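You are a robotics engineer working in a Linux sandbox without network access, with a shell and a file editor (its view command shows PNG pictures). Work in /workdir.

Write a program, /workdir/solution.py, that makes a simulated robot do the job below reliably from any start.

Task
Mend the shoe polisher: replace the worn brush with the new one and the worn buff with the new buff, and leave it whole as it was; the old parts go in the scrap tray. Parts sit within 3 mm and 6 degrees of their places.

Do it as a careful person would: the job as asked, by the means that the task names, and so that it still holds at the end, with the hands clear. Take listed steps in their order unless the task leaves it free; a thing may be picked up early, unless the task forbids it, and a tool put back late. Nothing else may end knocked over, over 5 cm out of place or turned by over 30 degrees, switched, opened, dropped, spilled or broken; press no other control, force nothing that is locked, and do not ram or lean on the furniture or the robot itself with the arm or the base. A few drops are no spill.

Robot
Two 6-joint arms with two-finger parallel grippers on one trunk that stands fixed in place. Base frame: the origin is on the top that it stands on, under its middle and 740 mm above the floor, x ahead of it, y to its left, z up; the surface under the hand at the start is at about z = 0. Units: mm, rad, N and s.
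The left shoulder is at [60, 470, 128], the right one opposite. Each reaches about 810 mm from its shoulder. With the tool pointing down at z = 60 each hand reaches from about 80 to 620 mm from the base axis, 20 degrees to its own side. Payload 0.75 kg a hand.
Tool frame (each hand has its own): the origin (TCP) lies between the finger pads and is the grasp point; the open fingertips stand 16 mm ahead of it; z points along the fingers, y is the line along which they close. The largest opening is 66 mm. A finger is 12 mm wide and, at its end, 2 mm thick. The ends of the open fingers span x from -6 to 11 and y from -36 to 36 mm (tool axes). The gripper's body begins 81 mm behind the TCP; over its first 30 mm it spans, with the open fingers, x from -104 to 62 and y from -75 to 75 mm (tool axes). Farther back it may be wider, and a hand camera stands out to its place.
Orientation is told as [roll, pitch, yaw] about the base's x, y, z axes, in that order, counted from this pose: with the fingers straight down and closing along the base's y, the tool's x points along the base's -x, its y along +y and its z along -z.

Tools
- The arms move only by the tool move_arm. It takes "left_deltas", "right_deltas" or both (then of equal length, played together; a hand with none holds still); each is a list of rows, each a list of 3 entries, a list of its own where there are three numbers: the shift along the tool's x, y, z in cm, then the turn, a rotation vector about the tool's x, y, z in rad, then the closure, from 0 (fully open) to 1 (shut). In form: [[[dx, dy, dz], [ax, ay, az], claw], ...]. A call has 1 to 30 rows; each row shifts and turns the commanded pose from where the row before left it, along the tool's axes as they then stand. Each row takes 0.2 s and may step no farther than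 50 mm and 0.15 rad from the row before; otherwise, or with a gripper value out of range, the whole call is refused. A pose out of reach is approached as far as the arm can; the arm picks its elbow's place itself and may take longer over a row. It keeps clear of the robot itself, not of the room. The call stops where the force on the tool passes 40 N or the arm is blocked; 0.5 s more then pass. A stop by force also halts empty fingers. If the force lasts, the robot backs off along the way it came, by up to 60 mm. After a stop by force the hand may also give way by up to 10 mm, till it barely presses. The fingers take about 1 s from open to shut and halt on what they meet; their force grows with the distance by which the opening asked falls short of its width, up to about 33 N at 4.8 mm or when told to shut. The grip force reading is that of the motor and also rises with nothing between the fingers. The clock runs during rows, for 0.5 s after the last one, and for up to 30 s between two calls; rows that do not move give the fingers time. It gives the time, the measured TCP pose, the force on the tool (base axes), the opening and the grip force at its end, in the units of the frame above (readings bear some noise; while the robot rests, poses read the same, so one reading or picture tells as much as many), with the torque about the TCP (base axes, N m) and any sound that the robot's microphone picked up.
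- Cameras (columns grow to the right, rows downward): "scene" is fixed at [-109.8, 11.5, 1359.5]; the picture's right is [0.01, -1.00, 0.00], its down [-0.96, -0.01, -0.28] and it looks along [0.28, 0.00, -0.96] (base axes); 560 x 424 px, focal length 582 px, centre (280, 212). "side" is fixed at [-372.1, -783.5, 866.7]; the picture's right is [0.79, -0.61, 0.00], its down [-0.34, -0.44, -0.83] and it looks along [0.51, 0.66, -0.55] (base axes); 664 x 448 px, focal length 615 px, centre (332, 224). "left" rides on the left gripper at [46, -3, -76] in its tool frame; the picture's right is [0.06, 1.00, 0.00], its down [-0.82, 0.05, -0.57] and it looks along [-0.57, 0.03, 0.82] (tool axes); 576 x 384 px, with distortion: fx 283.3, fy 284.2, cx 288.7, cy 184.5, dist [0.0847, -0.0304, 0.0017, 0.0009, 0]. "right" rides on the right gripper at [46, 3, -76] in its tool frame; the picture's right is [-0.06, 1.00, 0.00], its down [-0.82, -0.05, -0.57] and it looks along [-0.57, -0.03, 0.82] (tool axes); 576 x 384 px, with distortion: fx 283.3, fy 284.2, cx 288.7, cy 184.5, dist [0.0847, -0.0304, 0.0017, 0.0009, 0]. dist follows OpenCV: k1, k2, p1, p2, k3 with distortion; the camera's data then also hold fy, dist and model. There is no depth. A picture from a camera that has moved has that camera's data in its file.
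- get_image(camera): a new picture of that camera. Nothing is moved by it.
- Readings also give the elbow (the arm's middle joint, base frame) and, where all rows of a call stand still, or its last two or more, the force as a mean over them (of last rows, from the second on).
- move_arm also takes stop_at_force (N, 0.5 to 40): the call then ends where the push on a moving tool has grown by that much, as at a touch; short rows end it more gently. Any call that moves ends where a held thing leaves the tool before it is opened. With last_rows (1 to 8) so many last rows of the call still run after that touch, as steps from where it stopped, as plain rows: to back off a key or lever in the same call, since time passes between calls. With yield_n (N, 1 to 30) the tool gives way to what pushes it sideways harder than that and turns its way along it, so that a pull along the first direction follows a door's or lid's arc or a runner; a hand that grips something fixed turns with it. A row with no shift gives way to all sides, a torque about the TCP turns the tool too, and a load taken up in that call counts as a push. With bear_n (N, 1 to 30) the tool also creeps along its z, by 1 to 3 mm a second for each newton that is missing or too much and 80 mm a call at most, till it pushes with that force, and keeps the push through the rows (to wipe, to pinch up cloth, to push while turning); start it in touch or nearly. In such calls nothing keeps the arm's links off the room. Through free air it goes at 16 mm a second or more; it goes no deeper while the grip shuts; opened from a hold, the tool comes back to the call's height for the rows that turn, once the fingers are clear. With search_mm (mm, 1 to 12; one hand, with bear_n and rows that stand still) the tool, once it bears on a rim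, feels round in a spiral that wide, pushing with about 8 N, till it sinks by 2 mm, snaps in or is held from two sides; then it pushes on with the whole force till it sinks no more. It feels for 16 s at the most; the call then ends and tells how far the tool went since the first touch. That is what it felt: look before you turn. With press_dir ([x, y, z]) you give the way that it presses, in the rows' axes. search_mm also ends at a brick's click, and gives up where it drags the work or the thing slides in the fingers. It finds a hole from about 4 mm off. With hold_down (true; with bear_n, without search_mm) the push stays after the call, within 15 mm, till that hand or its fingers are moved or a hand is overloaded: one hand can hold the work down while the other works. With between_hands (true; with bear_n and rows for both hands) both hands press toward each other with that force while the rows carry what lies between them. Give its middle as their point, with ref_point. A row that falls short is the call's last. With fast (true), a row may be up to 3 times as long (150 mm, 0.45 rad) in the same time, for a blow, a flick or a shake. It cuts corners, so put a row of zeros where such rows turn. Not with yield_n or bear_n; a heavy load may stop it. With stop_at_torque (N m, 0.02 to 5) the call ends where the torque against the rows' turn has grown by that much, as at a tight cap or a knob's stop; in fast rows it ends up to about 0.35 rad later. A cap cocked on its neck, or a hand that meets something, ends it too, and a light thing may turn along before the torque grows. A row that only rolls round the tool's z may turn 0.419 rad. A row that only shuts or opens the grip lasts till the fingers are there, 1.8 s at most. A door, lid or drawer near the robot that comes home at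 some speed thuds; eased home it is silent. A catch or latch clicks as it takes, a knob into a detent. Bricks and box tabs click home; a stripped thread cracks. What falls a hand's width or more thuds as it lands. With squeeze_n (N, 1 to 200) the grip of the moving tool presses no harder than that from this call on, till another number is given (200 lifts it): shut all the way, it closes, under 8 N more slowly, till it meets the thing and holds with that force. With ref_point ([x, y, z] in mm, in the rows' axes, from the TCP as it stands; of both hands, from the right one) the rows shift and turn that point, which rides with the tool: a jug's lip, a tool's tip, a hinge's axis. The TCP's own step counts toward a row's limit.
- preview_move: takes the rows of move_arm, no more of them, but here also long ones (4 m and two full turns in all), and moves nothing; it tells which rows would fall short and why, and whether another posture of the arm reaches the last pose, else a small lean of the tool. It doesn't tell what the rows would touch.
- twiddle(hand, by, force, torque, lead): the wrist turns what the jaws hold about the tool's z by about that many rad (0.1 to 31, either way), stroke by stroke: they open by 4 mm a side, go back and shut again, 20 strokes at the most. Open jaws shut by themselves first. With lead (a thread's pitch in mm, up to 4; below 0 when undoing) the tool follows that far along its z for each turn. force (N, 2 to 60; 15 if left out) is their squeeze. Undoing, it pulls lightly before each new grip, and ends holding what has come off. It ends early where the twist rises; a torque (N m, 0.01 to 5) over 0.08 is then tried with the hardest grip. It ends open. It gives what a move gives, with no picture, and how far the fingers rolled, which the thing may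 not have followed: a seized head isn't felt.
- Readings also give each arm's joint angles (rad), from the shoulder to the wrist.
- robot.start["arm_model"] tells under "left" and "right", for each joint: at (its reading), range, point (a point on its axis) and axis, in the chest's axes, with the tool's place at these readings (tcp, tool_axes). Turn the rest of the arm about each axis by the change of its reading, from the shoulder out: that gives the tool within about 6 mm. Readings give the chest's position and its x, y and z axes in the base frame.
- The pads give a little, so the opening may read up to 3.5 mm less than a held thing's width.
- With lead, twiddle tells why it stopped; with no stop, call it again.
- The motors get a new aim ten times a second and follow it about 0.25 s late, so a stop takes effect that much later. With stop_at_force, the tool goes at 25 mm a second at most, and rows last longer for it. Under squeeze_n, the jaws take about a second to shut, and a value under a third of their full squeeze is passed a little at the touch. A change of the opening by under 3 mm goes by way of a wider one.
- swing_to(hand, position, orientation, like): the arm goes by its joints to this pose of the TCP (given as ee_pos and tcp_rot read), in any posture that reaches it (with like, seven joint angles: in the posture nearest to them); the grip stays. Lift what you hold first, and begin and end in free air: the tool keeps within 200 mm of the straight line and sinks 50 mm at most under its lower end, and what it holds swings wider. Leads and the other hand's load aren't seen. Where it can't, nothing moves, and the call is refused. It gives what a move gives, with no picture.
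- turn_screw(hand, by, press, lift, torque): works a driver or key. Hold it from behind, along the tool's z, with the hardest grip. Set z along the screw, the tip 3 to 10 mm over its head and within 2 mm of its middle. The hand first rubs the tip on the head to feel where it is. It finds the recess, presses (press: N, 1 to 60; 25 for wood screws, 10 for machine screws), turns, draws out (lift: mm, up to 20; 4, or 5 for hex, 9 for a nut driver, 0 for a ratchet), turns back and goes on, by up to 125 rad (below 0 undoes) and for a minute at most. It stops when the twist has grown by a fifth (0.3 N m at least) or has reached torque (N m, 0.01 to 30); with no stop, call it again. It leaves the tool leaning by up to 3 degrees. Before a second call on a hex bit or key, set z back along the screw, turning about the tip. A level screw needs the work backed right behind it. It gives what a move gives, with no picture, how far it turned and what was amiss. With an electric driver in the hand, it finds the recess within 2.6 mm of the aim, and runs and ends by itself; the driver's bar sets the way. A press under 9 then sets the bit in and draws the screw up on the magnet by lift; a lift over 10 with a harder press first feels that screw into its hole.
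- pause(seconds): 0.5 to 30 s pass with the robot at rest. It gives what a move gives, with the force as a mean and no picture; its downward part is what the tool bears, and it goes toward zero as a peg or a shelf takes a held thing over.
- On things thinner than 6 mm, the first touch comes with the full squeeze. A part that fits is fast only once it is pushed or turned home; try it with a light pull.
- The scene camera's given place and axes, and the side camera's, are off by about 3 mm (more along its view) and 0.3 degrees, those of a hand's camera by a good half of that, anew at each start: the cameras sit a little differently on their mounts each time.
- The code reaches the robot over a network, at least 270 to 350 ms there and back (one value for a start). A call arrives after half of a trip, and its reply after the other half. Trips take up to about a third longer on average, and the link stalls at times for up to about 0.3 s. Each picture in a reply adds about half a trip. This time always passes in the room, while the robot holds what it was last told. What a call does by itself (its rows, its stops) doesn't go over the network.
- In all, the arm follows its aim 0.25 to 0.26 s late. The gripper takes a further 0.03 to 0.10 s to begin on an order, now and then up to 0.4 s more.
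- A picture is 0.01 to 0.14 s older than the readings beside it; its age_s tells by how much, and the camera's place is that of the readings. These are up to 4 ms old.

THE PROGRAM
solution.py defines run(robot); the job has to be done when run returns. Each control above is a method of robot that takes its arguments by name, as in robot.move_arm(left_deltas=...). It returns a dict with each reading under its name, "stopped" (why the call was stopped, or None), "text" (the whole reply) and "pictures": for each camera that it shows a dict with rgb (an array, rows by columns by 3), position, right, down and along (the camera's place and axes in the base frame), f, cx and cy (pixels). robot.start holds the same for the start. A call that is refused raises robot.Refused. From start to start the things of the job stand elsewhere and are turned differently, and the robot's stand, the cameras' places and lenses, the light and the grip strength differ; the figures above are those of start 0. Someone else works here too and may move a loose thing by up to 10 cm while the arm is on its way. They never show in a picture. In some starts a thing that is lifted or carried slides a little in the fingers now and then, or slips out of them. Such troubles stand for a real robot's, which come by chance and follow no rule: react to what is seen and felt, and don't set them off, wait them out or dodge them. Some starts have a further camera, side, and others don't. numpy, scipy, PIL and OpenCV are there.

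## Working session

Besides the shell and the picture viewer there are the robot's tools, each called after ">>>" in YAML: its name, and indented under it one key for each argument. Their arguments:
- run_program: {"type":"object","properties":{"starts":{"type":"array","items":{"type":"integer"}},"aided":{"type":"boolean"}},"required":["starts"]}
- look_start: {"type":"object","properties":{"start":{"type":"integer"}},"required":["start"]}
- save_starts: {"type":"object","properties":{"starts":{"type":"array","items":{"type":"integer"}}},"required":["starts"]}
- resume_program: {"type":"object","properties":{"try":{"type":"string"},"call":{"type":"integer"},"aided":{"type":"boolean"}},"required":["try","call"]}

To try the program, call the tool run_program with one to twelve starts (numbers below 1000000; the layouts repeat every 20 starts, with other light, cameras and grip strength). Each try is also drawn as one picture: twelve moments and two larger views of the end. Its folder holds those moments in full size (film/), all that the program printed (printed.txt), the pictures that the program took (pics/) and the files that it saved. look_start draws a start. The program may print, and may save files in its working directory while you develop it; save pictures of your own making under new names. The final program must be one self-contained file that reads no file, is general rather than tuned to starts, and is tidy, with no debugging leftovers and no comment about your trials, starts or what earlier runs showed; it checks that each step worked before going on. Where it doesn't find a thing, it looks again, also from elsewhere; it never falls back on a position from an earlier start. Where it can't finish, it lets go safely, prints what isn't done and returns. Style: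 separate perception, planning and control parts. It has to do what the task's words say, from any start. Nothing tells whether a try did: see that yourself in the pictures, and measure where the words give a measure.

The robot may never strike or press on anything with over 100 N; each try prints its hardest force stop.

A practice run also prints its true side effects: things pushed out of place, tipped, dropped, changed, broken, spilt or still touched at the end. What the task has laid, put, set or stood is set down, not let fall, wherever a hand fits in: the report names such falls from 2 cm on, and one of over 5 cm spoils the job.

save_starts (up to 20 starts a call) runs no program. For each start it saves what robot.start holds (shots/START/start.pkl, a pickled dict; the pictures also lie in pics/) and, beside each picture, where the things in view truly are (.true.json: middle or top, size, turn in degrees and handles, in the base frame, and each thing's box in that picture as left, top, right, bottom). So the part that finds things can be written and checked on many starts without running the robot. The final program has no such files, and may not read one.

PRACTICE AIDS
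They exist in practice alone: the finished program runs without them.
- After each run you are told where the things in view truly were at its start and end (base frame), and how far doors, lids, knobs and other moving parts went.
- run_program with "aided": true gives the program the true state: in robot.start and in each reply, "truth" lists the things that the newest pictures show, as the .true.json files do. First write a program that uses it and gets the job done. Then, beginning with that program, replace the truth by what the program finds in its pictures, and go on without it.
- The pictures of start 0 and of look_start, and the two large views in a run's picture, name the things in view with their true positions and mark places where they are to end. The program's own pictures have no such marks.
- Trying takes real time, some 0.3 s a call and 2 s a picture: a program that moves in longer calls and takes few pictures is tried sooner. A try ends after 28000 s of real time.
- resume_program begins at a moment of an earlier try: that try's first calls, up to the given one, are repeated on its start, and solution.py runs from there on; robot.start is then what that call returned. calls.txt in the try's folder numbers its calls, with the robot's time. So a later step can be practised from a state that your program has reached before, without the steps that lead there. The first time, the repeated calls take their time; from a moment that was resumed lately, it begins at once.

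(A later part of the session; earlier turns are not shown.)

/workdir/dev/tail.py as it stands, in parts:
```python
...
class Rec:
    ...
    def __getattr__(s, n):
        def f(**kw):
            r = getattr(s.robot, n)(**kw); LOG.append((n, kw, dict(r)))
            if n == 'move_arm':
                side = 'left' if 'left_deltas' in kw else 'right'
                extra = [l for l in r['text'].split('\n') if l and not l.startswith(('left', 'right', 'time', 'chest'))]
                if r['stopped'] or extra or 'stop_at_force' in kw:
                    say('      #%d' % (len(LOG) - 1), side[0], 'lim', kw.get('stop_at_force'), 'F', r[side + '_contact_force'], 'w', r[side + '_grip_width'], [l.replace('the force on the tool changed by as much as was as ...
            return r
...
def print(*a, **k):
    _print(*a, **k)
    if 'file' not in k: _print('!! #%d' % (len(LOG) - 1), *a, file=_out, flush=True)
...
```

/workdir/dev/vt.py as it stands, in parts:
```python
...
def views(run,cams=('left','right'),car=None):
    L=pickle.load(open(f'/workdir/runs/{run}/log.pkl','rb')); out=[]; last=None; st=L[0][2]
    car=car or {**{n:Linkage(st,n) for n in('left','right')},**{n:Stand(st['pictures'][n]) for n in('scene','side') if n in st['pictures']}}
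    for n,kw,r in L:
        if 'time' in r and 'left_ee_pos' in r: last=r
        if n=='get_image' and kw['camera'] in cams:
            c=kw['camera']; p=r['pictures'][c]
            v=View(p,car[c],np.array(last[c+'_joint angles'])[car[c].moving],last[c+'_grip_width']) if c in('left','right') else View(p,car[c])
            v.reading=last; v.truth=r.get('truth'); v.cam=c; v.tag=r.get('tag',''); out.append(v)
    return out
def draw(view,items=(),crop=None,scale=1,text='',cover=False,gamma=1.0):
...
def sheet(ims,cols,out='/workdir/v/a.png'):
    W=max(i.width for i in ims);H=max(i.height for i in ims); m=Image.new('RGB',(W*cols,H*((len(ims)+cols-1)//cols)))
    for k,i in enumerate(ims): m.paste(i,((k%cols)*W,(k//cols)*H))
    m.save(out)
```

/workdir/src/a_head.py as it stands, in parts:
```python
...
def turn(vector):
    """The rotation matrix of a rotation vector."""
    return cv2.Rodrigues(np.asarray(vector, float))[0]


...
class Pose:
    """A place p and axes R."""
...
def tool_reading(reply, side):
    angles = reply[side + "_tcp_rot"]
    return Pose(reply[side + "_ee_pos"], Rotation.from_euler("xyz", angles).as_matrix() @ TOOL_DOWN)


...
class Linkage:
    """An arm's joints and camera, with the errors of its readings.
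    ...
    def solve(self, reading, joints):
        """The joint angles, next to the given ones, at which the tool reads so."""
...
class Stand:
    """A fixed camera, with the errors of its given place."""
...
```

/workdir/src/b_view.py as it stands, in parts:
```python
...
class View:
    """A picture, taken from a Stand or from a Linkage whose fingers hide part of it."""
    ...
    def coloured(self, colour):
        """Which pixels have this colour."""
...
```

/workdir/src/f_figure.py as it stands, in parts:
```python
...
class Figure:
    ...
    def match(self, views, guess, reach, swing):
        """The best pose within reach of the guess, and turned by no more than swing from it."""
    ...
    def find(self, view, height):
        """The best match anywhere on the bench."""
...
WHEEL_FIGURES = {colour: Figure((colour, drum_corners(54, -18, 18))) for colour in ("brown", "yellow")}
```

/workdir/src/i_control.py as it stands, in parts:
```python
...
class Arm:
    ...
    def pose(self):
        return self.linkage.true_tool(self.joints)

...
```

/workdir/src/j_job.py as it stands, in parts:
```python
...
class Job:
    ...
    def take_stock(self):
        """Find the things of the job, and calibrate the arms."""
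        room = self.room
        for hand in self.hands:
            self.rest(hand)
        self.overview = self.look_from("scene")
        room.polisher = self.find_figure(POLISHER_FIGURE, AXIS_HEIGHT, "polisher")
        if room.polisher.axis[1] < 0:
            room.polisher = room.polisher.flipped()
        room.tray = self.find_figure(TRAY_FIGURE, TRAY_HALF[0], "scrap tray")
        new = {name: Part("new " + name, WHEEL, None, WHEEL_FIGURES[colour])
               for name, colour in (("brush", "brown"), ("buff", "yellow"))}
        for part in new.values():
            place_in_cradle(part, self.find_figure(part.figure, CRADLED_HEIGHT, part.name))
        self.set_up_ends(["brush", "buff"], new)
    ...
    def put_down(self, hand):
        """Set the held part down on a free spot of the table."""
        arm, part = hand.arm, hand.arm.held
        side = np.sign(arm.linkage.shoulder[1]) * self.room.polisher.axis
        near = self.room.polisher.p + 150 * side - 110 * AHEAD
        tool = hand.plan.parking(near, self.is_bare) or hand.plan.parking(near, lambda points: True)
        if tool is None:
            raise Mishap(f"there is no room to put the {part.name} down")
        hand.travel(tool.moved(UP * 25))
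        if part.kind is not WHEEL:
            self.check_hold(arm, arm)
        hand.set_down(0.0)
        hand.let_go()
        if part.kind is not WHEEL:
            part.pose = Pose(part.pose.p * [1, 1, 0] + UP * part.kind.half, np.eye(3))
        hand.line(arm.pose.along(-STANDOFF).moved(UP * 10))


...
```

```bash
cd /workdir && cat > dev/brief.py <<'EOF'
# brief.py RUNNO [start ...] : noteworthy lines of the traces
import sys,glob,re
for d in sorted(glob.glob(f'/workdir/runs/{sys.argv[1]}_start*'),key=lambda d:int(d.split('start')[1])):
    if sys.argv[2:] and d.split('start')[1] not in sys.argv[2:]: continue
    print('==',d.split('/')[-1]); step=''
    for l in open(d+'/trace.txt'):
        l=l.rstrip(); s=l.strip(); show=False
        if re.match(r'#\d+ (make_way|park|scrap|mount)',l): step=l; continue
        m=re.search(r'fit (\d\.\d+)',s)
        if s.startswith(('!!','strays','confirm','pushed False','Trace','File')) or 'seek' in s: show=True
        elif s.startswith(('shaft','hand','rest','polisher')) and m:
            dd=[float(x) for x in re.search(r'd\[([^\]]*)\]',s).group(1).split()]; ang=float(re.search(r'([\d.]+)deg',s).group(1))
            show=float(m.group(1))<0.55 or (max(map(abs,dd))>(9 if s.startswith(('rest','pol')) else 3)) or ang>6
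        elif s.startswith('figure') and m and step: show=float(m.group(1))<0.6
        elif s.startswith('way') and not s.startswith('way [0. 0. 0.]'): show=True
        elif s.startswith('#') and ('lim' in s):
            ex=s[s.index(' w ')+3:]
            show=('stopped' in ex and not ('FORCE' in ex and ('lim 8' in s or 'lim 12' in s))) or ('[' in ex and 'stopped' not in ex and not re.search(r"\['heard: (pop|snap)'\]",ex))
        elif s.startswith('set_down'): show=abs(float(re.search(r'gap (-?[\d.]+)',s).group(1)))>4
        elif s.startswith('closed'): show=max(abs(float(x)) for x in re.search(r'miss \[([^\]]*)\]',s).group(1).split())>2.5
        if show:
            if step and step!='-': print(step); step='-'
            print('   ',s[:230])
EOF
python3 dev/brief.py 015 0 1 2 3 5 10
```

```text
== 015_start0
#100 mount new brush
    hand #116 fit 0.71 L128 P[237.4 226.9 101.2] a[ -1. 100.  -1.] d[1.2 4.7 0. ] 0.0deg
    #122 l lim None F [0.4, -1.4, -1.8] w 33.7 ['the left tool went since the first touch: [0.4, -49.5, 1.1]', 'stopped in row 1 (left hand): it sank and bears again, or is held from two sides']
== 015_start1
#247 mount new buff
    figure yellow #248 fit 0.53 L5809 P[ 486.2 -271.1   62.5] a[  7. 100.   0.] [-7.   7.1  0. ]
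    #264 r lim None F [-1.6, -1.7, -3.0] w 33.5 ['the right tool went since the first touch: [-0.2, 49.5, 1.1]', 'stopped in row 1 (right hand): it sank and bears again, or is held from two sides']
== 015_start2
#83 scrap worn brush
    set_down P[ 411.7 -123.8   61. ] a[  0.  69. -72.] gap 6.6 q [0.9 0.8 1.  0.7 0.8 0.5]
#108 mount new brush
    #132 l lim None F [0.2, 1.1, 1.5] w 33.6 ['the left tool went since the first touch: [-1.0, -50.2, 1.2]', 'stopped in row 1 (left hand): it sank and bears again, or is held from two sides']
#137 mount brush spacer
    pushed False [ 0.4  0.5 11.2] play [ 4. 10.  8.  2.  3.  3.] bias [-12.  22. -11.  17.   7. -18.]
    pushed False [-1.8  1.  13.2] play [5. 9. 8. 2. 2. 6.] bias [-10.  24. -10.  25.   8. -25.]
#172 mount brush cap
    hand #185 fit 0.73 L164 P[241.6 165.5  91.6] a[ 2. 99. 15.] d[-2.2  0.9 -1.4] 7.8deg
#237 scrap worn buff
    set_down P[409.2  89.7  69.7] a[ -0. -68. -73.] gap 15.7 q [0.8 0.7 1.2 0.8 0.8 0.4]
    rest #262 fit 0.12 L276 P[413.   45.4  22. ] a[  0.   0. 100.] d[  2.8 -11.6  -0. ] 0.1deg
    #262 seek worn buff
    strays #264 fit 0.88 L52 P[322.2  90.8  54. ] a[-99.  10.  -0.] fit 0.69 L132 P[ 499.1 -123.    54. ] a[  7. 100.  -1.] fit 0.61 L173 P[356.8  51.8  58. ] a[100.   2.   1.]
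    rest #266 fit 0.31 L186 P[320.6 109.8  54. ] a[-97.  26.  -1.] d[ 0.  18.7  3.5] 9.0deg
    confirm False P[322.2  90.8  54. ] a[-99.  10.  -0.]
    rest #268 fit 0.33 L360 P[ 493.2 -122.4   54. ] a[  7. 100.  -1.] d[ 0.  -6.   0.2] 0.2deg
    confirm False P[ 499.1 -123.    54. ] a[  7. 100.  -1.]
    rest #270 fit 0.45 L358 P[356.8  53.7  58. ] a[100.   1.   1.] d[-0.1 -1.9  0. ] 0.3deg
    confirm True P[356.8  51.8  58. ] a[100.   2.   1.]
    !! #270 Trying again: the worn buff is not in the tray.
#270 scrap worn buff
    rest #273 fit 0.00 L0 P[356.8  53.7  58. ] a[100.   1.   1.] d[0. 0. 0.] 0.0deg
    #273 seek worn buff
    strays #275 fit 0.60 L182 P[421.4  86.5  57.6] a[81. 58.  2.] fit 0.57 L187 P[420.8  88.   58.1] a[70. 72. -1.] fit 0.57 L117 P[390.5 132.4  54. ] a[-92.  39.  -0.]
    rest #277 fit 0.45 L437 P[421.   88.6  57.9] a[69. 72. -1.] d[ 0.3 -2.   0.8] 10.8deg
    confirm True P[421.4  86.5  57.6] a[81. 58.  2.]
    !! #277 Trying again: no pose was found that the arm can take.
#277 scrap worn buff
    !! #278 Trying again: no pose was found that the arm can take.
#278 scrap worn buff
    !! #279 Trying again: no pose was found that the arm can take.
#279 scrap worn buff
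    !! #280 Trying again: no pose was found that the arm can take.
#280 scrap worn buff
    !! #281 Trying again: no pose was found that the arm can take.
    !! #281 Not done: replacing the buff, because the worn buff could not be handled.
== 015_start3
#62 park brush spacer
    !! #70 Trying again: the fingers did not get hold of the brush spacer.
#92 scrap worn brush
    closed #104 worn brush w 33.5 miss [-0.7  0.3 -2.7] q [1.2 0.4 1.4 0.  1.4 1.2]
#114 mount new brush
    hand #129 fit 0.68 L129 P[228.4 124.4  93.7] a[  1. 100.   1.] d[-0.5 -3.4  0. ] 0.1deg
#138 mount brush spacer
    rest #141 fit 0.08 L468 P[ 70.5 264.6   7.7] a[ -1.  -0. 100.] d[0.1 7.4 0. ] 0.1deg
    #141 seek brush spacer
    strays #143 fit 0.62 L287 P[ 16.3 240.8   7. ] a[  0.   0. 100.] fit 0.62 L287 P[ 16.3 240.8   7. ] a[  0.   0. 100.] fit 0.45 L140 P[ 41.1 -17.5  21. ] a[100.  -4.  -0.]
    confirm True P[ 16.3 240.8   7. ] a[  0.   0. 100.]
== 015_start5
#42 make_way new brush
    way [4. 4. 0.]
    way [0. 4. 0.]
#97 make_way new brush
    way [0. 4. 0.]
#130 mount new brush
    #149 l lim None F [0.6, 0.5, -0.1] w 33.6 ['the left tool went since the first touch: [1.3, -48.9, 0.3]', 'stopped in row 1 (left hand): it sank and bears again, or is held from two sides']
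#154 mount brush spacer
    rest #157 fit 0.06 L382 P[113.3 269.8   7.1] a[ -1.   0. 100.] d[-10.8  -4.4   0.1] 0.0deg
    #157 seek brush spacer
    strays #159 fit 0.59 L219 P[175.9 194.4   7. ] a[  0.  -0. 100.] fit 0.31 L215 P[176.2 193.9  21. ] a[-45.  89.   0.] fit 0.31 L148 P[184.4  27.7  21. ] a[100.  -5.  -0.]
    confirm True P[175.9 194.4   7. ] a[  0.  -0. 100.]
    !! #170 Trying again: there is no free route.
#183 mount brush cap
    hand #202 fit 0.75 L155 P[234.2 207.4  96.9] a[  2. 100.   9.] d[-1.9  0.1  0.5] 6.7deg
== 015_start10
    !! #4 Not done: replacing the brush and replacing the buff, because the arm was held up on its way.
```

```bash
cd /workdir && python3 dev/brief.py 015 11 18; python3 - <<'EOF'
import pickle
L=pickle.load(open('/workdir/runs/015_start10/log.pkl','rb'))
for n,kw,r in L[1:]:
    if n=='move_arm': print({k:len(v) for k,v in kw.items()}, r['text'].replace('\n',' | ')[:700])
EOF
cat runs/015_start10/trace.txt; sed -n '/#62 park/,/#92/p' runs/015_start3/trace.txt
```

```text
== 015_start11
#77 scrap worn brush
    set_down P[333.4 114.5  60.2] a[  9.  68. -73.] gap 6.2 q [ 0.5  0.2  2.1  1.2  0.8 -0.4]
    rest #94 fit 0.73 L265 P[336.7 127.2  22.3] a[  0.   1. 100.] d[  1.8 -17.4   0.3] 0.5deg
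#164 make_way new buff
    way [  0. -28.   0.]
    way [  0. -28.   0.]
#218 scrap worn buff
    set_down P[306.1  21.5  58.8] a[ 18. -66. -73.] gap 4.6 q [ 0.8  0.4  1.7  1.   0.8 -0.1]
    rest #238 fit 0.81 L267 P[308.5  10.2  22.1] a[  0.  -0. 100.] d[-5.6 18.2  0.1] 0.2deg
#282 mount buff cap
    hand #295 fit 0.74 L166 P[ 181.3 -165.4   92.4] a[  1. -99.  13.] d[-1.9 -0.4  1. ] 6.6deg
    #303 r lim 30 F [1.1, 0.5, -0.5] w 26.2 ['heard: snap', 'stops so far: 1, the hardest at 40 N', 'stopped in row 4 (right hand): the force on the tool passed its limit at 40 N (the readings are from after the stop)']
    #304 r lim None F [1.2, -2.7, 1.9] w 26.2 ['heard: pop', 'stops so far: 1, the hardest at 40 N']
    #305 r lim None F [1.2, 0.0, 0.6] w 48.3 ['stops so far: 1, the hardest at 40 N']
    #306 r lim None F [1.2, 2.7, -2.1] w 48.3 ['stops so far: 1, the hardest at 40 N']
    shaft #307 fit 0.67 L221 P[ 181.1 -142.5   93.9] a[   1. -100.   -1.] d[-0.9 -0.8  3.4] 0.4deg
    !! #307 Trying again: the buff cap is not in its place.
#307 mount buff cap
    #308 r lim None F [0.1, -0.5, 0.9] w 66.0 ['stops so far: 1, the hardest at 40 N']
    #309 r lim None F [0.0, -0.4, 2.3] w 66.0 ['stops so far: 1, the hardest at 40 N']
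    shaft #310 fit 0.79 L241 P[ 180.8 -142.5   94.4] a[   1. -100.   -0.] d[-0.4 -0.5  3.5] 0.4deg
    #311 r lim None F [0.7, 0.2, 1.1] w 48.1 ['stops so far: 1, the hardest at 40 N']
    #312 r lim None F [0.2, 3.8, 0.4] w 48.1 ['stops so far: 1, the hardest at 40 N']
    #313 r lim 15 F [-0.1, -0.8, 1.6] w 48.1 ['stops so far: 1, the hardest at 40 N']
    #314 r lim None F [-2.9, -2.3, 0.7] w 48.1 ['stops so far: 1, the hardest at 40 N']
    #315 r lim None F [1.3, 0.2, -2.8] w 48.1 ['stops so far: 1, the hardest at 40 N']
    #316 r lim None F [1.1, -0.2, -2.5] w 48.1 ['stops so far: 1, the hardest at 40 N']
    #317 r lim None F [-1.3, -1.5, 0.5] w 48.1 ['stops so far: 1, the hardest at 40 N']
    #318 r lim None F [-2.5, -2.3, 0.5] w 27.8 ['stops so far: 1, the hardest at 40 N']
    #319 r lim 30 F [1.8, 3.4, 0.1] w 27.8 ['stops so far: 1, the hardest at 40 N']
    #321 r lim None F [-1.0, -2.8, 0.1] w 27.8 ['stops so far: 1, the hardest at 40 N']
    #322 r lim None F [-0.7, -2.3, 0.1] w 27.8 ['stops so far: 1, the hardest at 40 N']
    #323 r lim None F [2.8, 2.8, -0.7] w 27.8 ['stops so far: 1, the hardest at 40 N']
    #324 r lim None F [2.6, 3.9, 0.0] w 27.8 ['stops so far: 1, the hardest at 40 N']
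    #325 r lim 12 F [-1.7, -3.0, 0.7] w 27.8 ['stops so far: 1, the hardest at 40 N']
    #326 r lim 30 F [-3.5, -12.6, 7.2] w 27.8 ['heard: snap', 'stops so far: 1, the hardest at 40 N']
    #327 r lim None F [-0.8, -6.6, 4.7] w 27.8 ['stops so far: 1, the hardest at 40 N']
    #328 r lim None F [0.2, -2.4, -0.2] w 47.8 ['stops so far: 1, the hardest at 40 N']
    #329 r lim None F [-1.3, 0.1, -2.2] w 47.8 ['stops so far: 1, the hardest at 40 N']
    #331 r lim None F [0.7, 0.0, -2.5] w 47.8 ['stops so far: 1, the hardest at 40 N']
    #332 l lim None F [0.3, 1.6, 1.8] w 47.8 ['stops so far: 1, the hardest at 40 N']
    #333 r lim None F [0.1, 0.2, 1.6] w 47.8 ['stops so far: 1, the hardest at 40 N']
== 015_start18
    polisher #40 fit 0.66 L6153 P[236.5 -76.3  95.6] a[ -0. 100.   0.] d[ 0.6  2.1 -9.1] 0.0deg
#42 make_way new brush
    way [ 0. 28.  0.]
    figure brown #46 fit 0.46 L6592 P[260.1 144.4  62.5] a[ -5. 100.   0.] [ 2.4 -0.4  0. ]
    way [ 0. 28.  0.]
#81 park brush spacer
    closed #92 brush spacer w 41.2 miss [-3.4  0.4 -1.5] q [ 1.1  0.1  2.   0.4  0.6 -0.9]
#101 make_way new brush
    way [0. 4. 0.]
    figure brown #105 fit 0.51 L6642 P[258.8 172.1  62.1] a[ -1. 100.   0.] [-0.3  0.1  0. ]
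#113 scrap worn brush
    rest #140 fit 0.77 L265 P[408.5 -15.1  22.1] a[  0.   1. 100.] d[ -1.5 -10.7   0.1] 0.3deg
#140 mount new brush
    figure brown #145 fit 0.51 L6607 P[259.  171.3  62.1] a[ -1. 100.   0.] [ 0.2 -1.1  0. ]
    #159 l lim None F [3.3, 8.4, 2.5] w 33.6 ['the left tool went since the first touch: [-1.1, -0.5, 0.7]']
#164 mount brush spacer
    !! #166 Trying again: the arm was held up on its way.
#274 mount new buff
    #293 r lim None F [-0.7, 0.1, -1.0] w 33.6 ['the right tool went since the first touch: [0.3, 49.6, 0.6]', 'stopped in row 1 (right hand): it sank and bears again, or is held from two sides']
#320 mount buff cap
    pushed False [-0.8 -0.8  9.6] play [8. 8. 9. 6. 5. 7.] bias [ -4.  17. -14.  -2.  -7.  -7.]
{'left_deltas': 19} time: 4.5 | left_ee_pos: [289.3, 442.9, 317.5] | left_tcp_rot: [-0.016, 0.004, 0.007] | left_contact_force: [3.0, -0.3, 3.4] | left_moment: [-0.05, 0.07, 0.01] | left_grip_width: 66.0 | left_gripper_force: 0.0 | left_joint angles: [0.103, -0.377, 0.0, 1.649, 0.017, 1.873, 0.115] | left_elbow: [4.8, 476.0, 428.9] | right_ee_pos: [313.9, -276.2, 299.6] | right_tcp_rot: [-0.01, 0.014, 0.002] | right_contact_force: [-0.1, -0.1, -2.1] | right_moment: [0.08, -0.04, 0.05] | right_grip_width: 66.0 | right_gripper_force: 0.0 | right_joint angles: [0.651, -0.096, 0.0, 1.442, 0.002, 1.813, 0.648] | right_elbow: [84.0, -452.2, 432.1] | left joints allow a turn about the tool's z of: [3.142, -2.793] | ch
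{'right_deltas': 11} time: 7.6 | left_ee_pos: [288.8, 443.3, 317.2] | left_tcp_rot: [-0.014, 0.004, 0.009] | left_contact_force: [2.2, -1.3, 2.6] | left_moment: [-0.01, 0.07, 0.05] | left_grip_width: 66.0 | left_gripper_force: 0.1 | left_joint angles: [0.103, -0.38, 0.0, 1.653, 0.014, 1.873, 0.115] | left_elbow: [4.1, 475.8, 428.9] | right_ee_pos: [289.7, -439.6, 320.2] | right_tcp_rot: [0.003, -0.002, -0.007] | right_contact_force: [2.5, 0.6, 1.8] | right_moment: [-0.04, -0.06, -0.04] | right_grip_width: 66.0 | right_gripper_force: 0.1 | right_joint angles: [0.129, -0.375, 0.0, 1.639, 0.003, 1.878, 0.136] | right_elbow: [6.0, -477.0, 429.0] | right joints allow a turn about the tool's z of: [2.793, -3.142] | ch
{'left_deltas': 21} time: 14.0 | left_ee_pos: [386.0, 66.6, 230.2] | left_tcp_rot: [0.014, -0.012, 0.005] | left_contact_force: [-5.8, 7.5, -2.9] | left_moment: [0.07, 0.06, -0.08] | left_grip_width: 66.0 | left_gripper_force: 0.0 | left_joint angles: [0.897, 0.719, 0.0, 0.457, -0.019, 1.969, 0.895] | left_elbow: [211.0, 280.0, 314.9] | right_ee_pos: [288.1, -440.4, 319.8] | right_tcp_rot: [0.003, 0.002, -0.005] | right_contact_force: [1.8, 1.0, 1.6] | right_moment: [0.0, -0.02, -0.05] | right_grip_width: 66.0 | right_gripper_force: 0.1 | right_joint angles: [0.126, -0.379, 0.0, 1.642, 0.003, 1.88, 0.133] | right_elbow: [4.9, -476.8, 428.9] | left joints allow a turn about the tool's z of: [3.84, -2.094] | ches
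{'left_deltas': 21} time: 19.1 | left_ee_pos: [289.8, 439.3, 317.5] | left_tcp_rot: [-0.019, -0.002, 0.005] | left_contact_force: [3.3, -1.3, 2.0] | left_moment: [0.07, 0.05, 0.07] | left_grip_width: 66.0 | left_gripper_force: 0.1 | left_joint angles: [0.117, -0.379, 0.0, 1.651, 0.019, 1.866, 0.127] | left_elbow: [4.8, 476.1, 429.0] | right_ee_pos: [287.8, -440.5, 319.6] | right_tcp_rot: [0.003, 0.002, -0.005] | right_contact_force: [2.3, 1.1, 1.2] | right_moment: [-0.03, 0.0, -0.05] | right_grip_width: 66.0 | right_gripper_force: 0.0 | right_joint angles: [0.126, -0.379, 0.0, 1.644, 0.003, 1.88, 0.131] | right_elbow: [4.9, -476.8, 428.9] | left joints allow a turn about the tool's z of: [3.142, -2.793] | chest
    figure green #3 fit 0.91 L19614 P[ 283.8 -123.4   95. ] a[ -1. 100.   0.] [10.1  1.1  0. ]
    figure green #3 fit 0.23 L23209 P[366.4 431.2  95. ] a[85. 53.  0.] [32.4 -6.2  0. ]
    figure green #3 fit 0.18 L23108 P[353.9 425.2  95. ] a[24. 97.  0.] [20.2 63.8  0. ]
    figure green #3 fit 0.13 L20854 P[594.7 -91.8  95. ] a[-96.  28.   0.] [53.3 21.   0. ]
    figure red #3 fit 0.82 L39766 P[341.4  28.7  15. ] a[-95.  32.   0.] [ 1.1 -7.4  0. ]
!! #4 Not done: replacing the brush and replacing the buff, because the arm was held up on its way.
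real 21
#62 park brush spacer
    shaft #65 fit 0.82 L500 P[233.7  70.9  94.8] a[ -0. 100.   0.] d[-0.1  0.   0.2] 0.1deg
      #69 l lim 15 F [-1.0, 0.9, 1.0] w 62.0 
!! #70 Trying again: the fingers did not get hold of the brush spacer.
#70 park brush spacer
    shaft #73 fit 0.83 L506 P[233.7  71.   94.8] a[ -0. 100.   0.] d[-0.1 -0.   0.3] 0.1deg
      #77 l lim 15 F [0.1, 0.2, 1.6] w 62.0 
    closed #82 brush spacer w 41.0 miss [1.7 0.6 1.1] q [ 1.   0.1  2.   0.5  0.6 -0.8]
      #83 l lim 30 F [2.1, -3.5, -0.8] w 41.0 
    hand #85 fit 0.65 L550 P[ 70.3 257.4  40.3] a[35.  0. 94.] d[ 0.8  0.5 -1.2] 0.2deg
      #87 l lim 8 F [-2.2, 0.6, 7.5] w 41.0 
    set_down P[ 71.2 256.9  14. ] a[35.  0. 94.] gap 0.1 q [ 2.1  0.   2.5 -0.7  1.1 -0.5]
    rest #91 fit 0.76 L453 P[ 70.5 257.3   7.7] a[ -1.  -0. 100.] d[-0.9  0.4  0.7] 0.5deg
#91 make_way new brush
    way [0. 0. 0.]
#92 scrap worn brush
```

View /workdir/runs/015_start2/film.png

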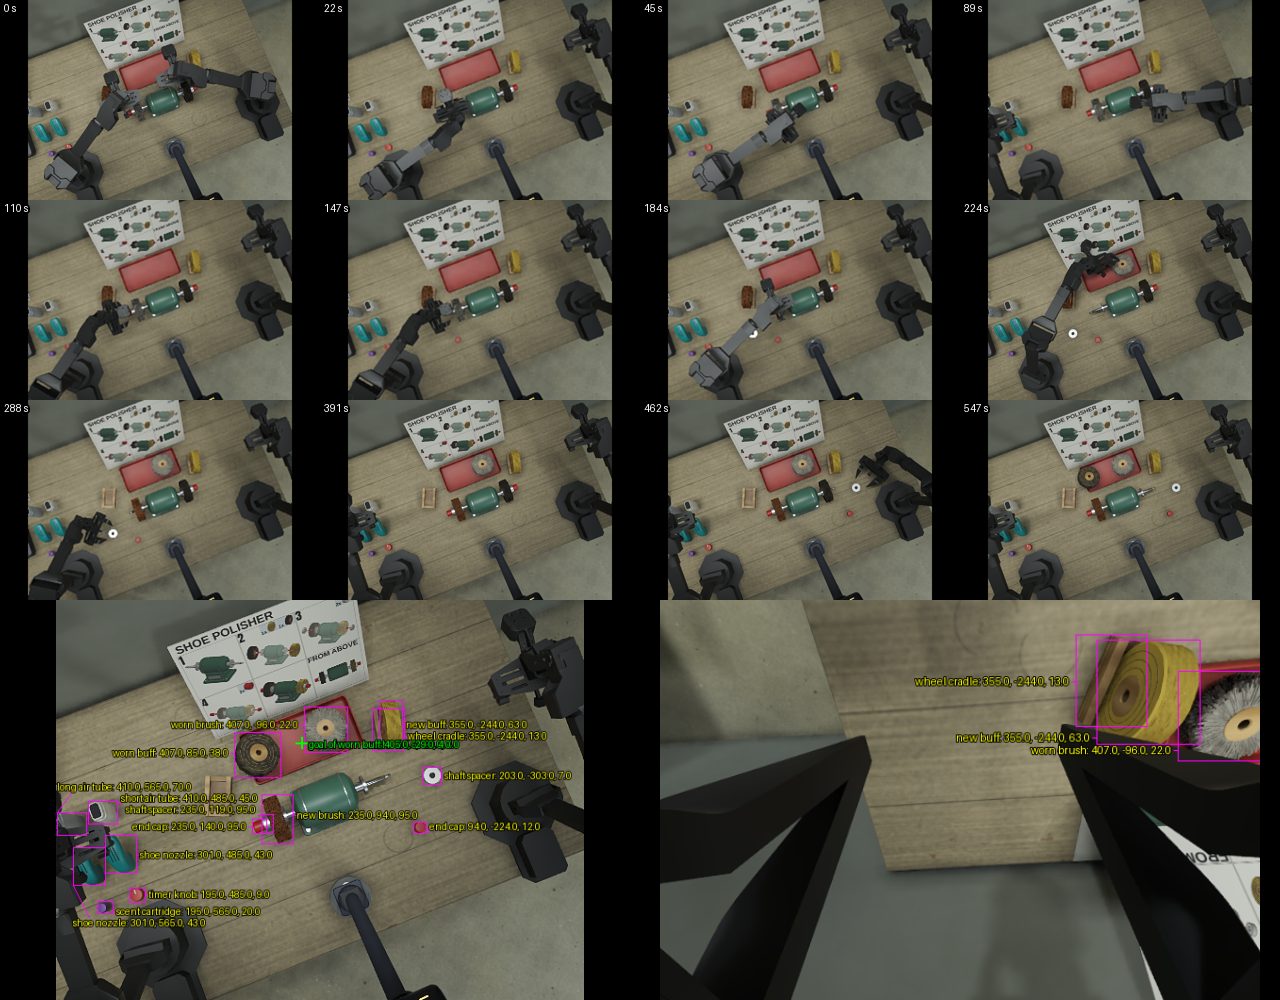

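```bash
cd /workdir && sed -i "s/l.startswith(('left', 'right', 'time', 'chest'))/l.startswith(('left', 'right', 'time', 'chest', 'stops so far'))/" dev/tail.py && cat > dev/moves.py <<'EOF'
# moves.py RUN a b : commanded against achieved (readings)
exec(open('/workdir/dev/vt.py').read())
L=pickle.load(open(f'/workdir/runs/{sys.argv[1]}/log.pkl','rb')); a,b=map(int,sys.argv[2:4]); last=L[0][2]
K={n:Linkage(last,n) for n in('left','right')}
for i,(n,kw,r) in enumerate(L):
    if n=='move_arm':
        s='left' if 'left_deltas' in kw else 'right'
        if a<=i<=b:
            p0=tool_reading(last,s); p=p0
            for d,w,c in kw[s+'_deltas']: p=Pose(p.p+p.R@np.array(d)*10,p.R@turn(w))
            p1=tool_reading(r,s); q0,q1=(K[s].solve(t,np.array(x[s+'_joint angles'])[K[s].moving]) for t,x in((p0,last),(p1,r))); qc=K[s].solve(p,q1)
            print(i,s[0],len(kw[s+'_deltas']),'cmd',(p.p-p0.p).round(1),'got',(p1.p-p0.p).round(1),'dq cmd',((qc-q0)*1e3).round().astype(int),'got',((q1-q0)*1e3).round().astype(int),'F',r[s+'_contact_force'],'w',r[s+'_grip_width'],'STOP' if r['stopped'] else '')
        last=r
EOF
python3 dev/moves.py 015_start3 62 82; python3 dev/moves.py 015_start18 84 92;  python3 dev/moves.py 015_start18 156 168; python3 dev/moves.py 015_start11 296 305
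```

```text
63 l 1 cmd [0. 0. 0.] got [-1.1 -0.5  1.4] dq cmd [0 0 0 0 0 0] got [ 5  0 -4 -1  7  0] F [-0.5, -0.6, -1.9] w 65.9 
64 l 26 cmd [205.3 -74.7  79.3] got [201.4 -77.7  83.7] dq cmd [-1110   -31  -343  1267  -243   184] got [-1105   -32  -355  1283  -226   178] F [-0.7, -1.6, 2.2] w 65.9 
66 l 1 cmd [0. 0. 0.] got [ 0.4  0.3 -1. ] dq cmd [0 0 0 0 0 0] got [-2  1  2  4 -2 -4] F [0.7, -0.4, 1.8] w 62.0 
67 l 1 cmd [-6.  -1.4  6.8] got [-1.5 -0.4  0.1] dq cmd [ 16 -22   8  -1  -8   0] got [ 3 -3  4  4 -5 -1] F [2.8, -3.0, -0.7] w 62.0 
68 l 1 cmd [-0.4  0.3  0.6] got [-0.8 -0.8  1.5] dq cmd [ 3 -3  1 -7 -1  7] got [ 5 -3 -1 -5 -2 -1] F [3.6, -3.3, -0.1] w 62.0 
69 l 9 cmd [ -1.3 -22.  -47.5] got [ -2.7 -20.1 -43.7] dq cmd [  37  133    7   49 -122  -40] got [  41  116   16   39 -126  -29] F [-1.0, 0.9, 1.0] w 62.0 
70 l 3 cmd [10.  20.6 55.9] got [ 6.1 19.9 45.8] dq cmd [ -55 -133  -32  -47  132   39] got [ -45 -115  -25  -48  129   38] F [0.5, -0.2, -2.3] w 62.0 
71 l 1 cmd [0. 0. 0.] got [0.  0.2 1.1] dq cmd [0 0 0 0 0 0] got [-1 -3  0  1  1 -1] F [0.5, -1.3, -2.5] w 65.9 
72 l 2 cmd [-7.5 -0.1 -4.6] got [-2.7 -2.   0.3] dq cmd [ 13   0  15  11  -4 -10] got [ 8 -1  2  4 -6  2] F [1.9, -3.2, 0.5] w 65.9 
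74 l 1 cmd [0. 0. 0.] got [-0.9 -0.8 -0.1] dq cmd [0 0 0 0 0 0] got [  1   0   2   9  -4 -10] F [2.3, -4.0, 1.0] w 62.0 
75 l 1 cmd [ 4.1  5.6 -3.8] got [ 1.8  4.2 -2.8] dq cmd [-13   0   8 -10   4  12] got [ -7  -1   6 -11   6  11] F [2.3, -3.8, -0.2] w 62.0 
76 l 1 cmd [-5.2 -3.  -0.2] got [-1.1 -0.6  0.2] dq cmd [ 11   1   2  13  -4 -19] got [ 0  0  1 10  0 -7] F [0.5, -2.0, -0.3] w 62.0 
77 l 10 cmd [ -0.4 -21.6 -47.2] got [ -0.3 -21.7 -42.9] dq cmd [  39  132    6   35 -124  -30] got [  35  121    9   50 -124  -52] F [0.1, 0.2, 1.6] w 62.0 
78 l 1 cmd [ 3.9 -6.1 17.6] got [ 1.9 -2.8  4.9] dq cmd [  4 -23 -25 -19   0  32] got [  5  -2 -17 -26   5  33] F [0.1, -0.2, -2.5] w 62.0 
79 l 1 cmd [-3.6  4.9 -5.9] got [-1.5  0.8 -0.7] dq cmd [ -1  -2  20   8   0 -13] got [  4  -5  11   1 -12   2] F [2.1, -4.1, -0.4] w 62.0 
80 l 1 cmd [  2.1   3.1 -10.6] got [-1.7  1.5 -1.5] dq cmd [-11  23   1   7   9 -11] got [ -5   1   3  17  12 -25] F [0.1, -0.6, 2.1] w 62.0 
81 l 1 cmd [ 3.5 -2.7  3.2] got [ 2.5  1.2 -2.8] dq cmd [  0   2 -12 -14  -5  21] got [  0   6  -3 -26   0  27] F [-2.1, 3.7, -0.1] w 62.0 
82 l 1 cmd [0. 0. 0.] got [-0.6 -0.8  0.6] dq cmd [0 0 0 0 0 0] got [ 0  1 -2  8  3  1] F [-2.3, 2.8, 0.3] w 41.0 
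85 l 1 cmd [0. 0. 0.] got [ 0.3  0.2 -1.1] dq cmd [0 0 0 0 0 0] got [-1  1  3  1 -4 -4] F [0.0, -1.2, 1.3] w 62.1 
86 l 1 cmd [ 3.5  5.3 -8.5] got [ 1.5  3.5 -6.8] dq cmd [ -8  10  10 -19   0  20] got [ -4   8   9 -11  -2   8] F [0.0, -1.4, 1.6] w 62.1 
87 l 9 cmd [ -2.8 -29.8 -33. ] got [  0.6 -23.4 -40.1] dq cmd [  45  116  -15   43 -121  -42] got [  34  121   -2   31 -122  -27] F [-1.5, 3.9, -0.3] w 62.1 
88 l 1 cmd [2.1 7.6 5.3] got [0.  0.1 2.7] dq cmd [-16 -27  16   4  10   0] got [-3 -6  1  8  2 -8] F [2.3, -4.4, -0.8] w 62.1 
89 l 1 cmd [  0.4   2.  -10.2] got [ 0.4  2.6 -2.4] dq cmd [ -1  22   0 -12   3  16] got [-2  0  5 -9  1 15] F [0.0, -0.6, 1.4] w 62.1 
90 l 1 cmd [-3.5 -7.7  6.1] got [-1.  -0.7 -0.6] dq cmd [ 14   1 -18   8   2 -16] got [ 2  3 -3  2  4 -4] F [-1.6, 4.2, -0.3] w 62.1 
91 l 1 cmd [ 1.4 -1.8 10.8] got [-0.6 -2.5  3.8] dq cmd [  0 -23  -1   2  -8  -2] got [ 1 -4 -4 11 -2 -9] F [0.4, -1.0, -2.8] w 62.1 
92 l 1 cmd [0. 0. 0.] got [ 1.3 -0.5  0.7] dq cmd [0 0 0 0 0 0] got [  3  -1  -2 -16  -6  10] F [1.7, -1.1, 1.0] w 41.2 
156 l 1 cmd [ -1.7   4.4 -15.2] got [ 0.   0.2 -1.4] dq cmd [-2 26 18  1 -2 -1] got [-1  3  1  3  0 -3] F [0.5, -1.2, 0.9] w 33.6 
157 l 1 cmd [ 0.8  0.6 -0.7] got [ 0.9  0.8 -2.4] dq cmd [ 0  0  2 -6 -2 13] got [-3  2  6  1 -7  1] F [0.5, -0.7, 0.8] w 33.6 
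158 l 28 cmd [ -5.4 -87.8   6. ] got [ -0.5 -73.2  -0.5] dq cmd [  94  246 -383   -2  125   77] got [  72  226 -329   -1  116   71] F [1.7, -4.9, 3.7] w 33.6 STOP
159 l 1 cmd [0. 0. 0.] got [-0.7 -5.5  1.1] dq cmd [0 0 0 0 0 0] got [ 22  43 -68 -36  63  54] F [3.3, 8.4, 2.5] w 33.6 
160 l 6 cmd [ 2.  -0.7  3.3] got [ 0.7  0.5 -0.7] dq cmd [-20 -36  44  38 -63 -52] got [-17 -25  40  36 -50 -48] F [3.7, 8.7, 0.4] w 33.6 
161 l 1 cmd [-0.8  1.9  0.1] got [0.1 0.1 0. ] dq cmd [ 0  0  0  0 10  0] got [-2 -2  3  4 -3 -2] F [4.2, 6.4, -0.8] w 33.6 
162 l 1 cmd [0. 0. 0.] got [0.3 8.3 0.9] dq cmd [0 0 0 0 0 0] got [-8 -5  5  1 31 -5] F [-0.5, 19.2, 0.8] w 51.0 
163 l 3 cmd [-1.2  2.2 50.1] got [-20.7 -15.9  50. ] dq cmd [   1  -10 -151    0  181    0] got [  42  -21 -136   29  114    1] F [-0.5, -0.7, -2.8] w 54.5 
164 r 21 cmd [ 113.4 -322.7   50.9] got [ 114.4 -321.5   42.9] dq cmd [-1096   -40  -278   -89   933   287] got [-1110   -31  -255   -65   924   269] F [0.1, 0.2, -3.7] w 66.1 
165 l 1 cmd [0. 0. 0.] got [0.  0.  0.4] dq cmd [0 0 0 0 0 0] got [ 0 -1  1  1 -1  0] F [1.1, -2.0, -1.4] w 65.5 
166 l 20 cmd [ -88.7  220.6 -141.9] got [ -84.7  217.  -133.1] dq cmd [-400 -423 1225  560 -471 -364] got [-408 -453 1216  565 -462 -365] F [0.4, -0.4, 2.2] w 65.5 
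167 l 1 cmd [0. 0. 0.] got [-0.7  0.  -0.9] dq cmd [0 0 0 0 0 0] got [ 3  2  2  0 -3  1] F [1.3, 0.3, 2.3] w 65.5 
168 l 2 cmd [19.7  8.   7.9] got [13.  10.1  1.8] dq cmd [-42 -37 -22 -73  12  51] got [-33 -21  -7 -64   7  34] F [-1.3, -0.4, -2.2] w 65.5 
296 r 2 cmd [0.8 3.7 1.6] got [-1.4  5.3  0.6] dq cmd [ -27   77   43  201  139 -229] got [ -18   83   42  206  140 -227] F [0.1, 0.3, 2.4] w 26.9 
297 r 1 cmd [ 0.4 -1.   5.8] got [ 0.6 -2.2  2.1] dq cmd [ -8 -23  -1 -20   2  18] got [-14 -12  -2 -29   3  20] F [0.3, 1.4, -3.0] w 26.9 
298 r 1 cmd [-4.2  1.6 -5.5] got [-1.6  1.2 -1.5] dq cmd [ 15  20   1   9  -1 -12] got [  9   7   1  12   0 -15] F [0.1, -1.3, 2.1] w 26.9 
299 r 1 cmd [ 4.1 -1.5 -0.3] got [ 0.6 -0.6 -1.9] dq cmd [-12   1   0   2  -2   1] got [-2  6  0  0 -1  1] F [-1.0, 1.3, 1.4] w 26.9 
300 r 7 cmd [ 0.4 21.8  3.2] got [ 1.5 16.8  0. ] dq cmd [ 79  32 -53  66 -36  -8] got [ 63  30 -41  57 -37  -1] F [-1.7, -3.7, -0.5] w 26.9 
301 r 4 cmd [ 0.4  6.6 -1.9] got [ 0.2  5.  -0.3] dq cmd [ 23  17 -18  16 -16   2] got [ 17  13 -10  24  -3  -9] F [-4.0, -11.9, 6.2] w 26.9 
302 r 4 cmd [ 0.3  5.  -0.4] got [ 0.3  2.8 -0.5] dq cmd [ 16  14 -10  25  -3 -10] got [ 8 10 -7 12  0 -3] F [-5.4, -23.5, 10.2] w 26.9 
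303 r 4 cmd [ 0.3  2.8 -0.6] got [-0.9  0.6 -0.7] dq cmd [ 8 10 -7 12  0 -2] got [ 5  3  1  6  0 -9] F [1.1, 0.5, -0.5] w 26.2 STOP
304 r 1 cmd [0. 0. 0.] got [ 0.  -0.1 -0.1] dq cmd [0 0 0 0 0 0] got [ 0  0  1  2  0 -1] F [1.2, -2.7, 1.9] w 26.2 
305 r 1 cmd [0. 0. 0.] got [ 0.5 -0.2  0.1] dq cmd [0 0 0 0 0 0] got [-1  0  1  3  2 -4] F [1.2, 0.0, 0.6] w 48.3 
```

```bash
cd /workdir && cat > dev/t2.py <<'EOF'
exec(open('/workdir/dev/vt.py').read())
ims=[]
for run,c in (('015_start10',3),('015_start18',46),('015_start18',145)):
    L=pickle.load(open(f'/workdir/runs/{run}/log.pkl','rb')); cam=L[c][1]['camera']; p=L[c][2]['pictures'][cam]; v=View(p,Stand(p))
    ims.append(draw(v,text=run))
    a=v.rgb*0.3
    for col,rgb in (('table',(90,90,90)),('brown',(200,100,0)),('yellow',(255,255,0)),('red',(255,0,60)),('green',(0,200,0))): a[v.coloured(col)]=rgb
    ims.append(Image.fromarray(a.astype('uint8')))
    if cam=='scene':
        for k,f in WHEEL_FIGURES.items(): r=f.find(v,62.5); print(k,r.score,r.pose and r.pose.p)
sheet(ims[0::2]+ims[1::2],3)
EOF
python3 dev/t2.py
```

```text
brown 0.8593168320532528 [323.04 232.11  62.5 ]
yellow 0.8698625802646057 [ 350.54 -412.69   62.5 ]
```

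```bash
cd /workdir && ls . dev src runs 2>/dev/null | head -100 && wc -l src/*.py
```

```text
.:
__pycache__
dev
pics
runs
shots
solution.py
src
start0
v

dev:
ba.py
base.py
brief.py
build.sh
cal1.py
ctl.py
d0.py
e1.py
e10.py
e2.py
e3.py
e4.py
e5.py
e6.py
e7.py
e8.py
e9.py
ed.py
em.py
err0.pkl
fits.py
mock.py
mockall.sh
mont.py
moves.py
noroute.py
quick.py
replay.py
sfm.py
sh.py
t1.py
t2.py
tail.py
vt.py

runs:
002_start0
003_start0
003_start3
004_start0
005_start0
006_start0
007_start0
008_start7
009_start0
010_start0
011_start0
012_start0
013_start0
014_start0
014_start1
015_start0
015_start1
015_start10
015_start11
015_start18
015_start2
015_start3
015_start5

src:
a_head.py
b_view.py
d_survey.py
e_fit.py
f_figure.py
g_things.py
h_plan.py
i_control.py
j_job.py
  236 src/a_head.py
  141 src/b_view.py
  123 src/d_survey.py
  200 src/e_fit.py
   66 src/f_figure.py
  150 src/g_things.py
  359 src/h_plan.py
  155 src/i_control.py
  422 src/j_job.py
 1852 total
```

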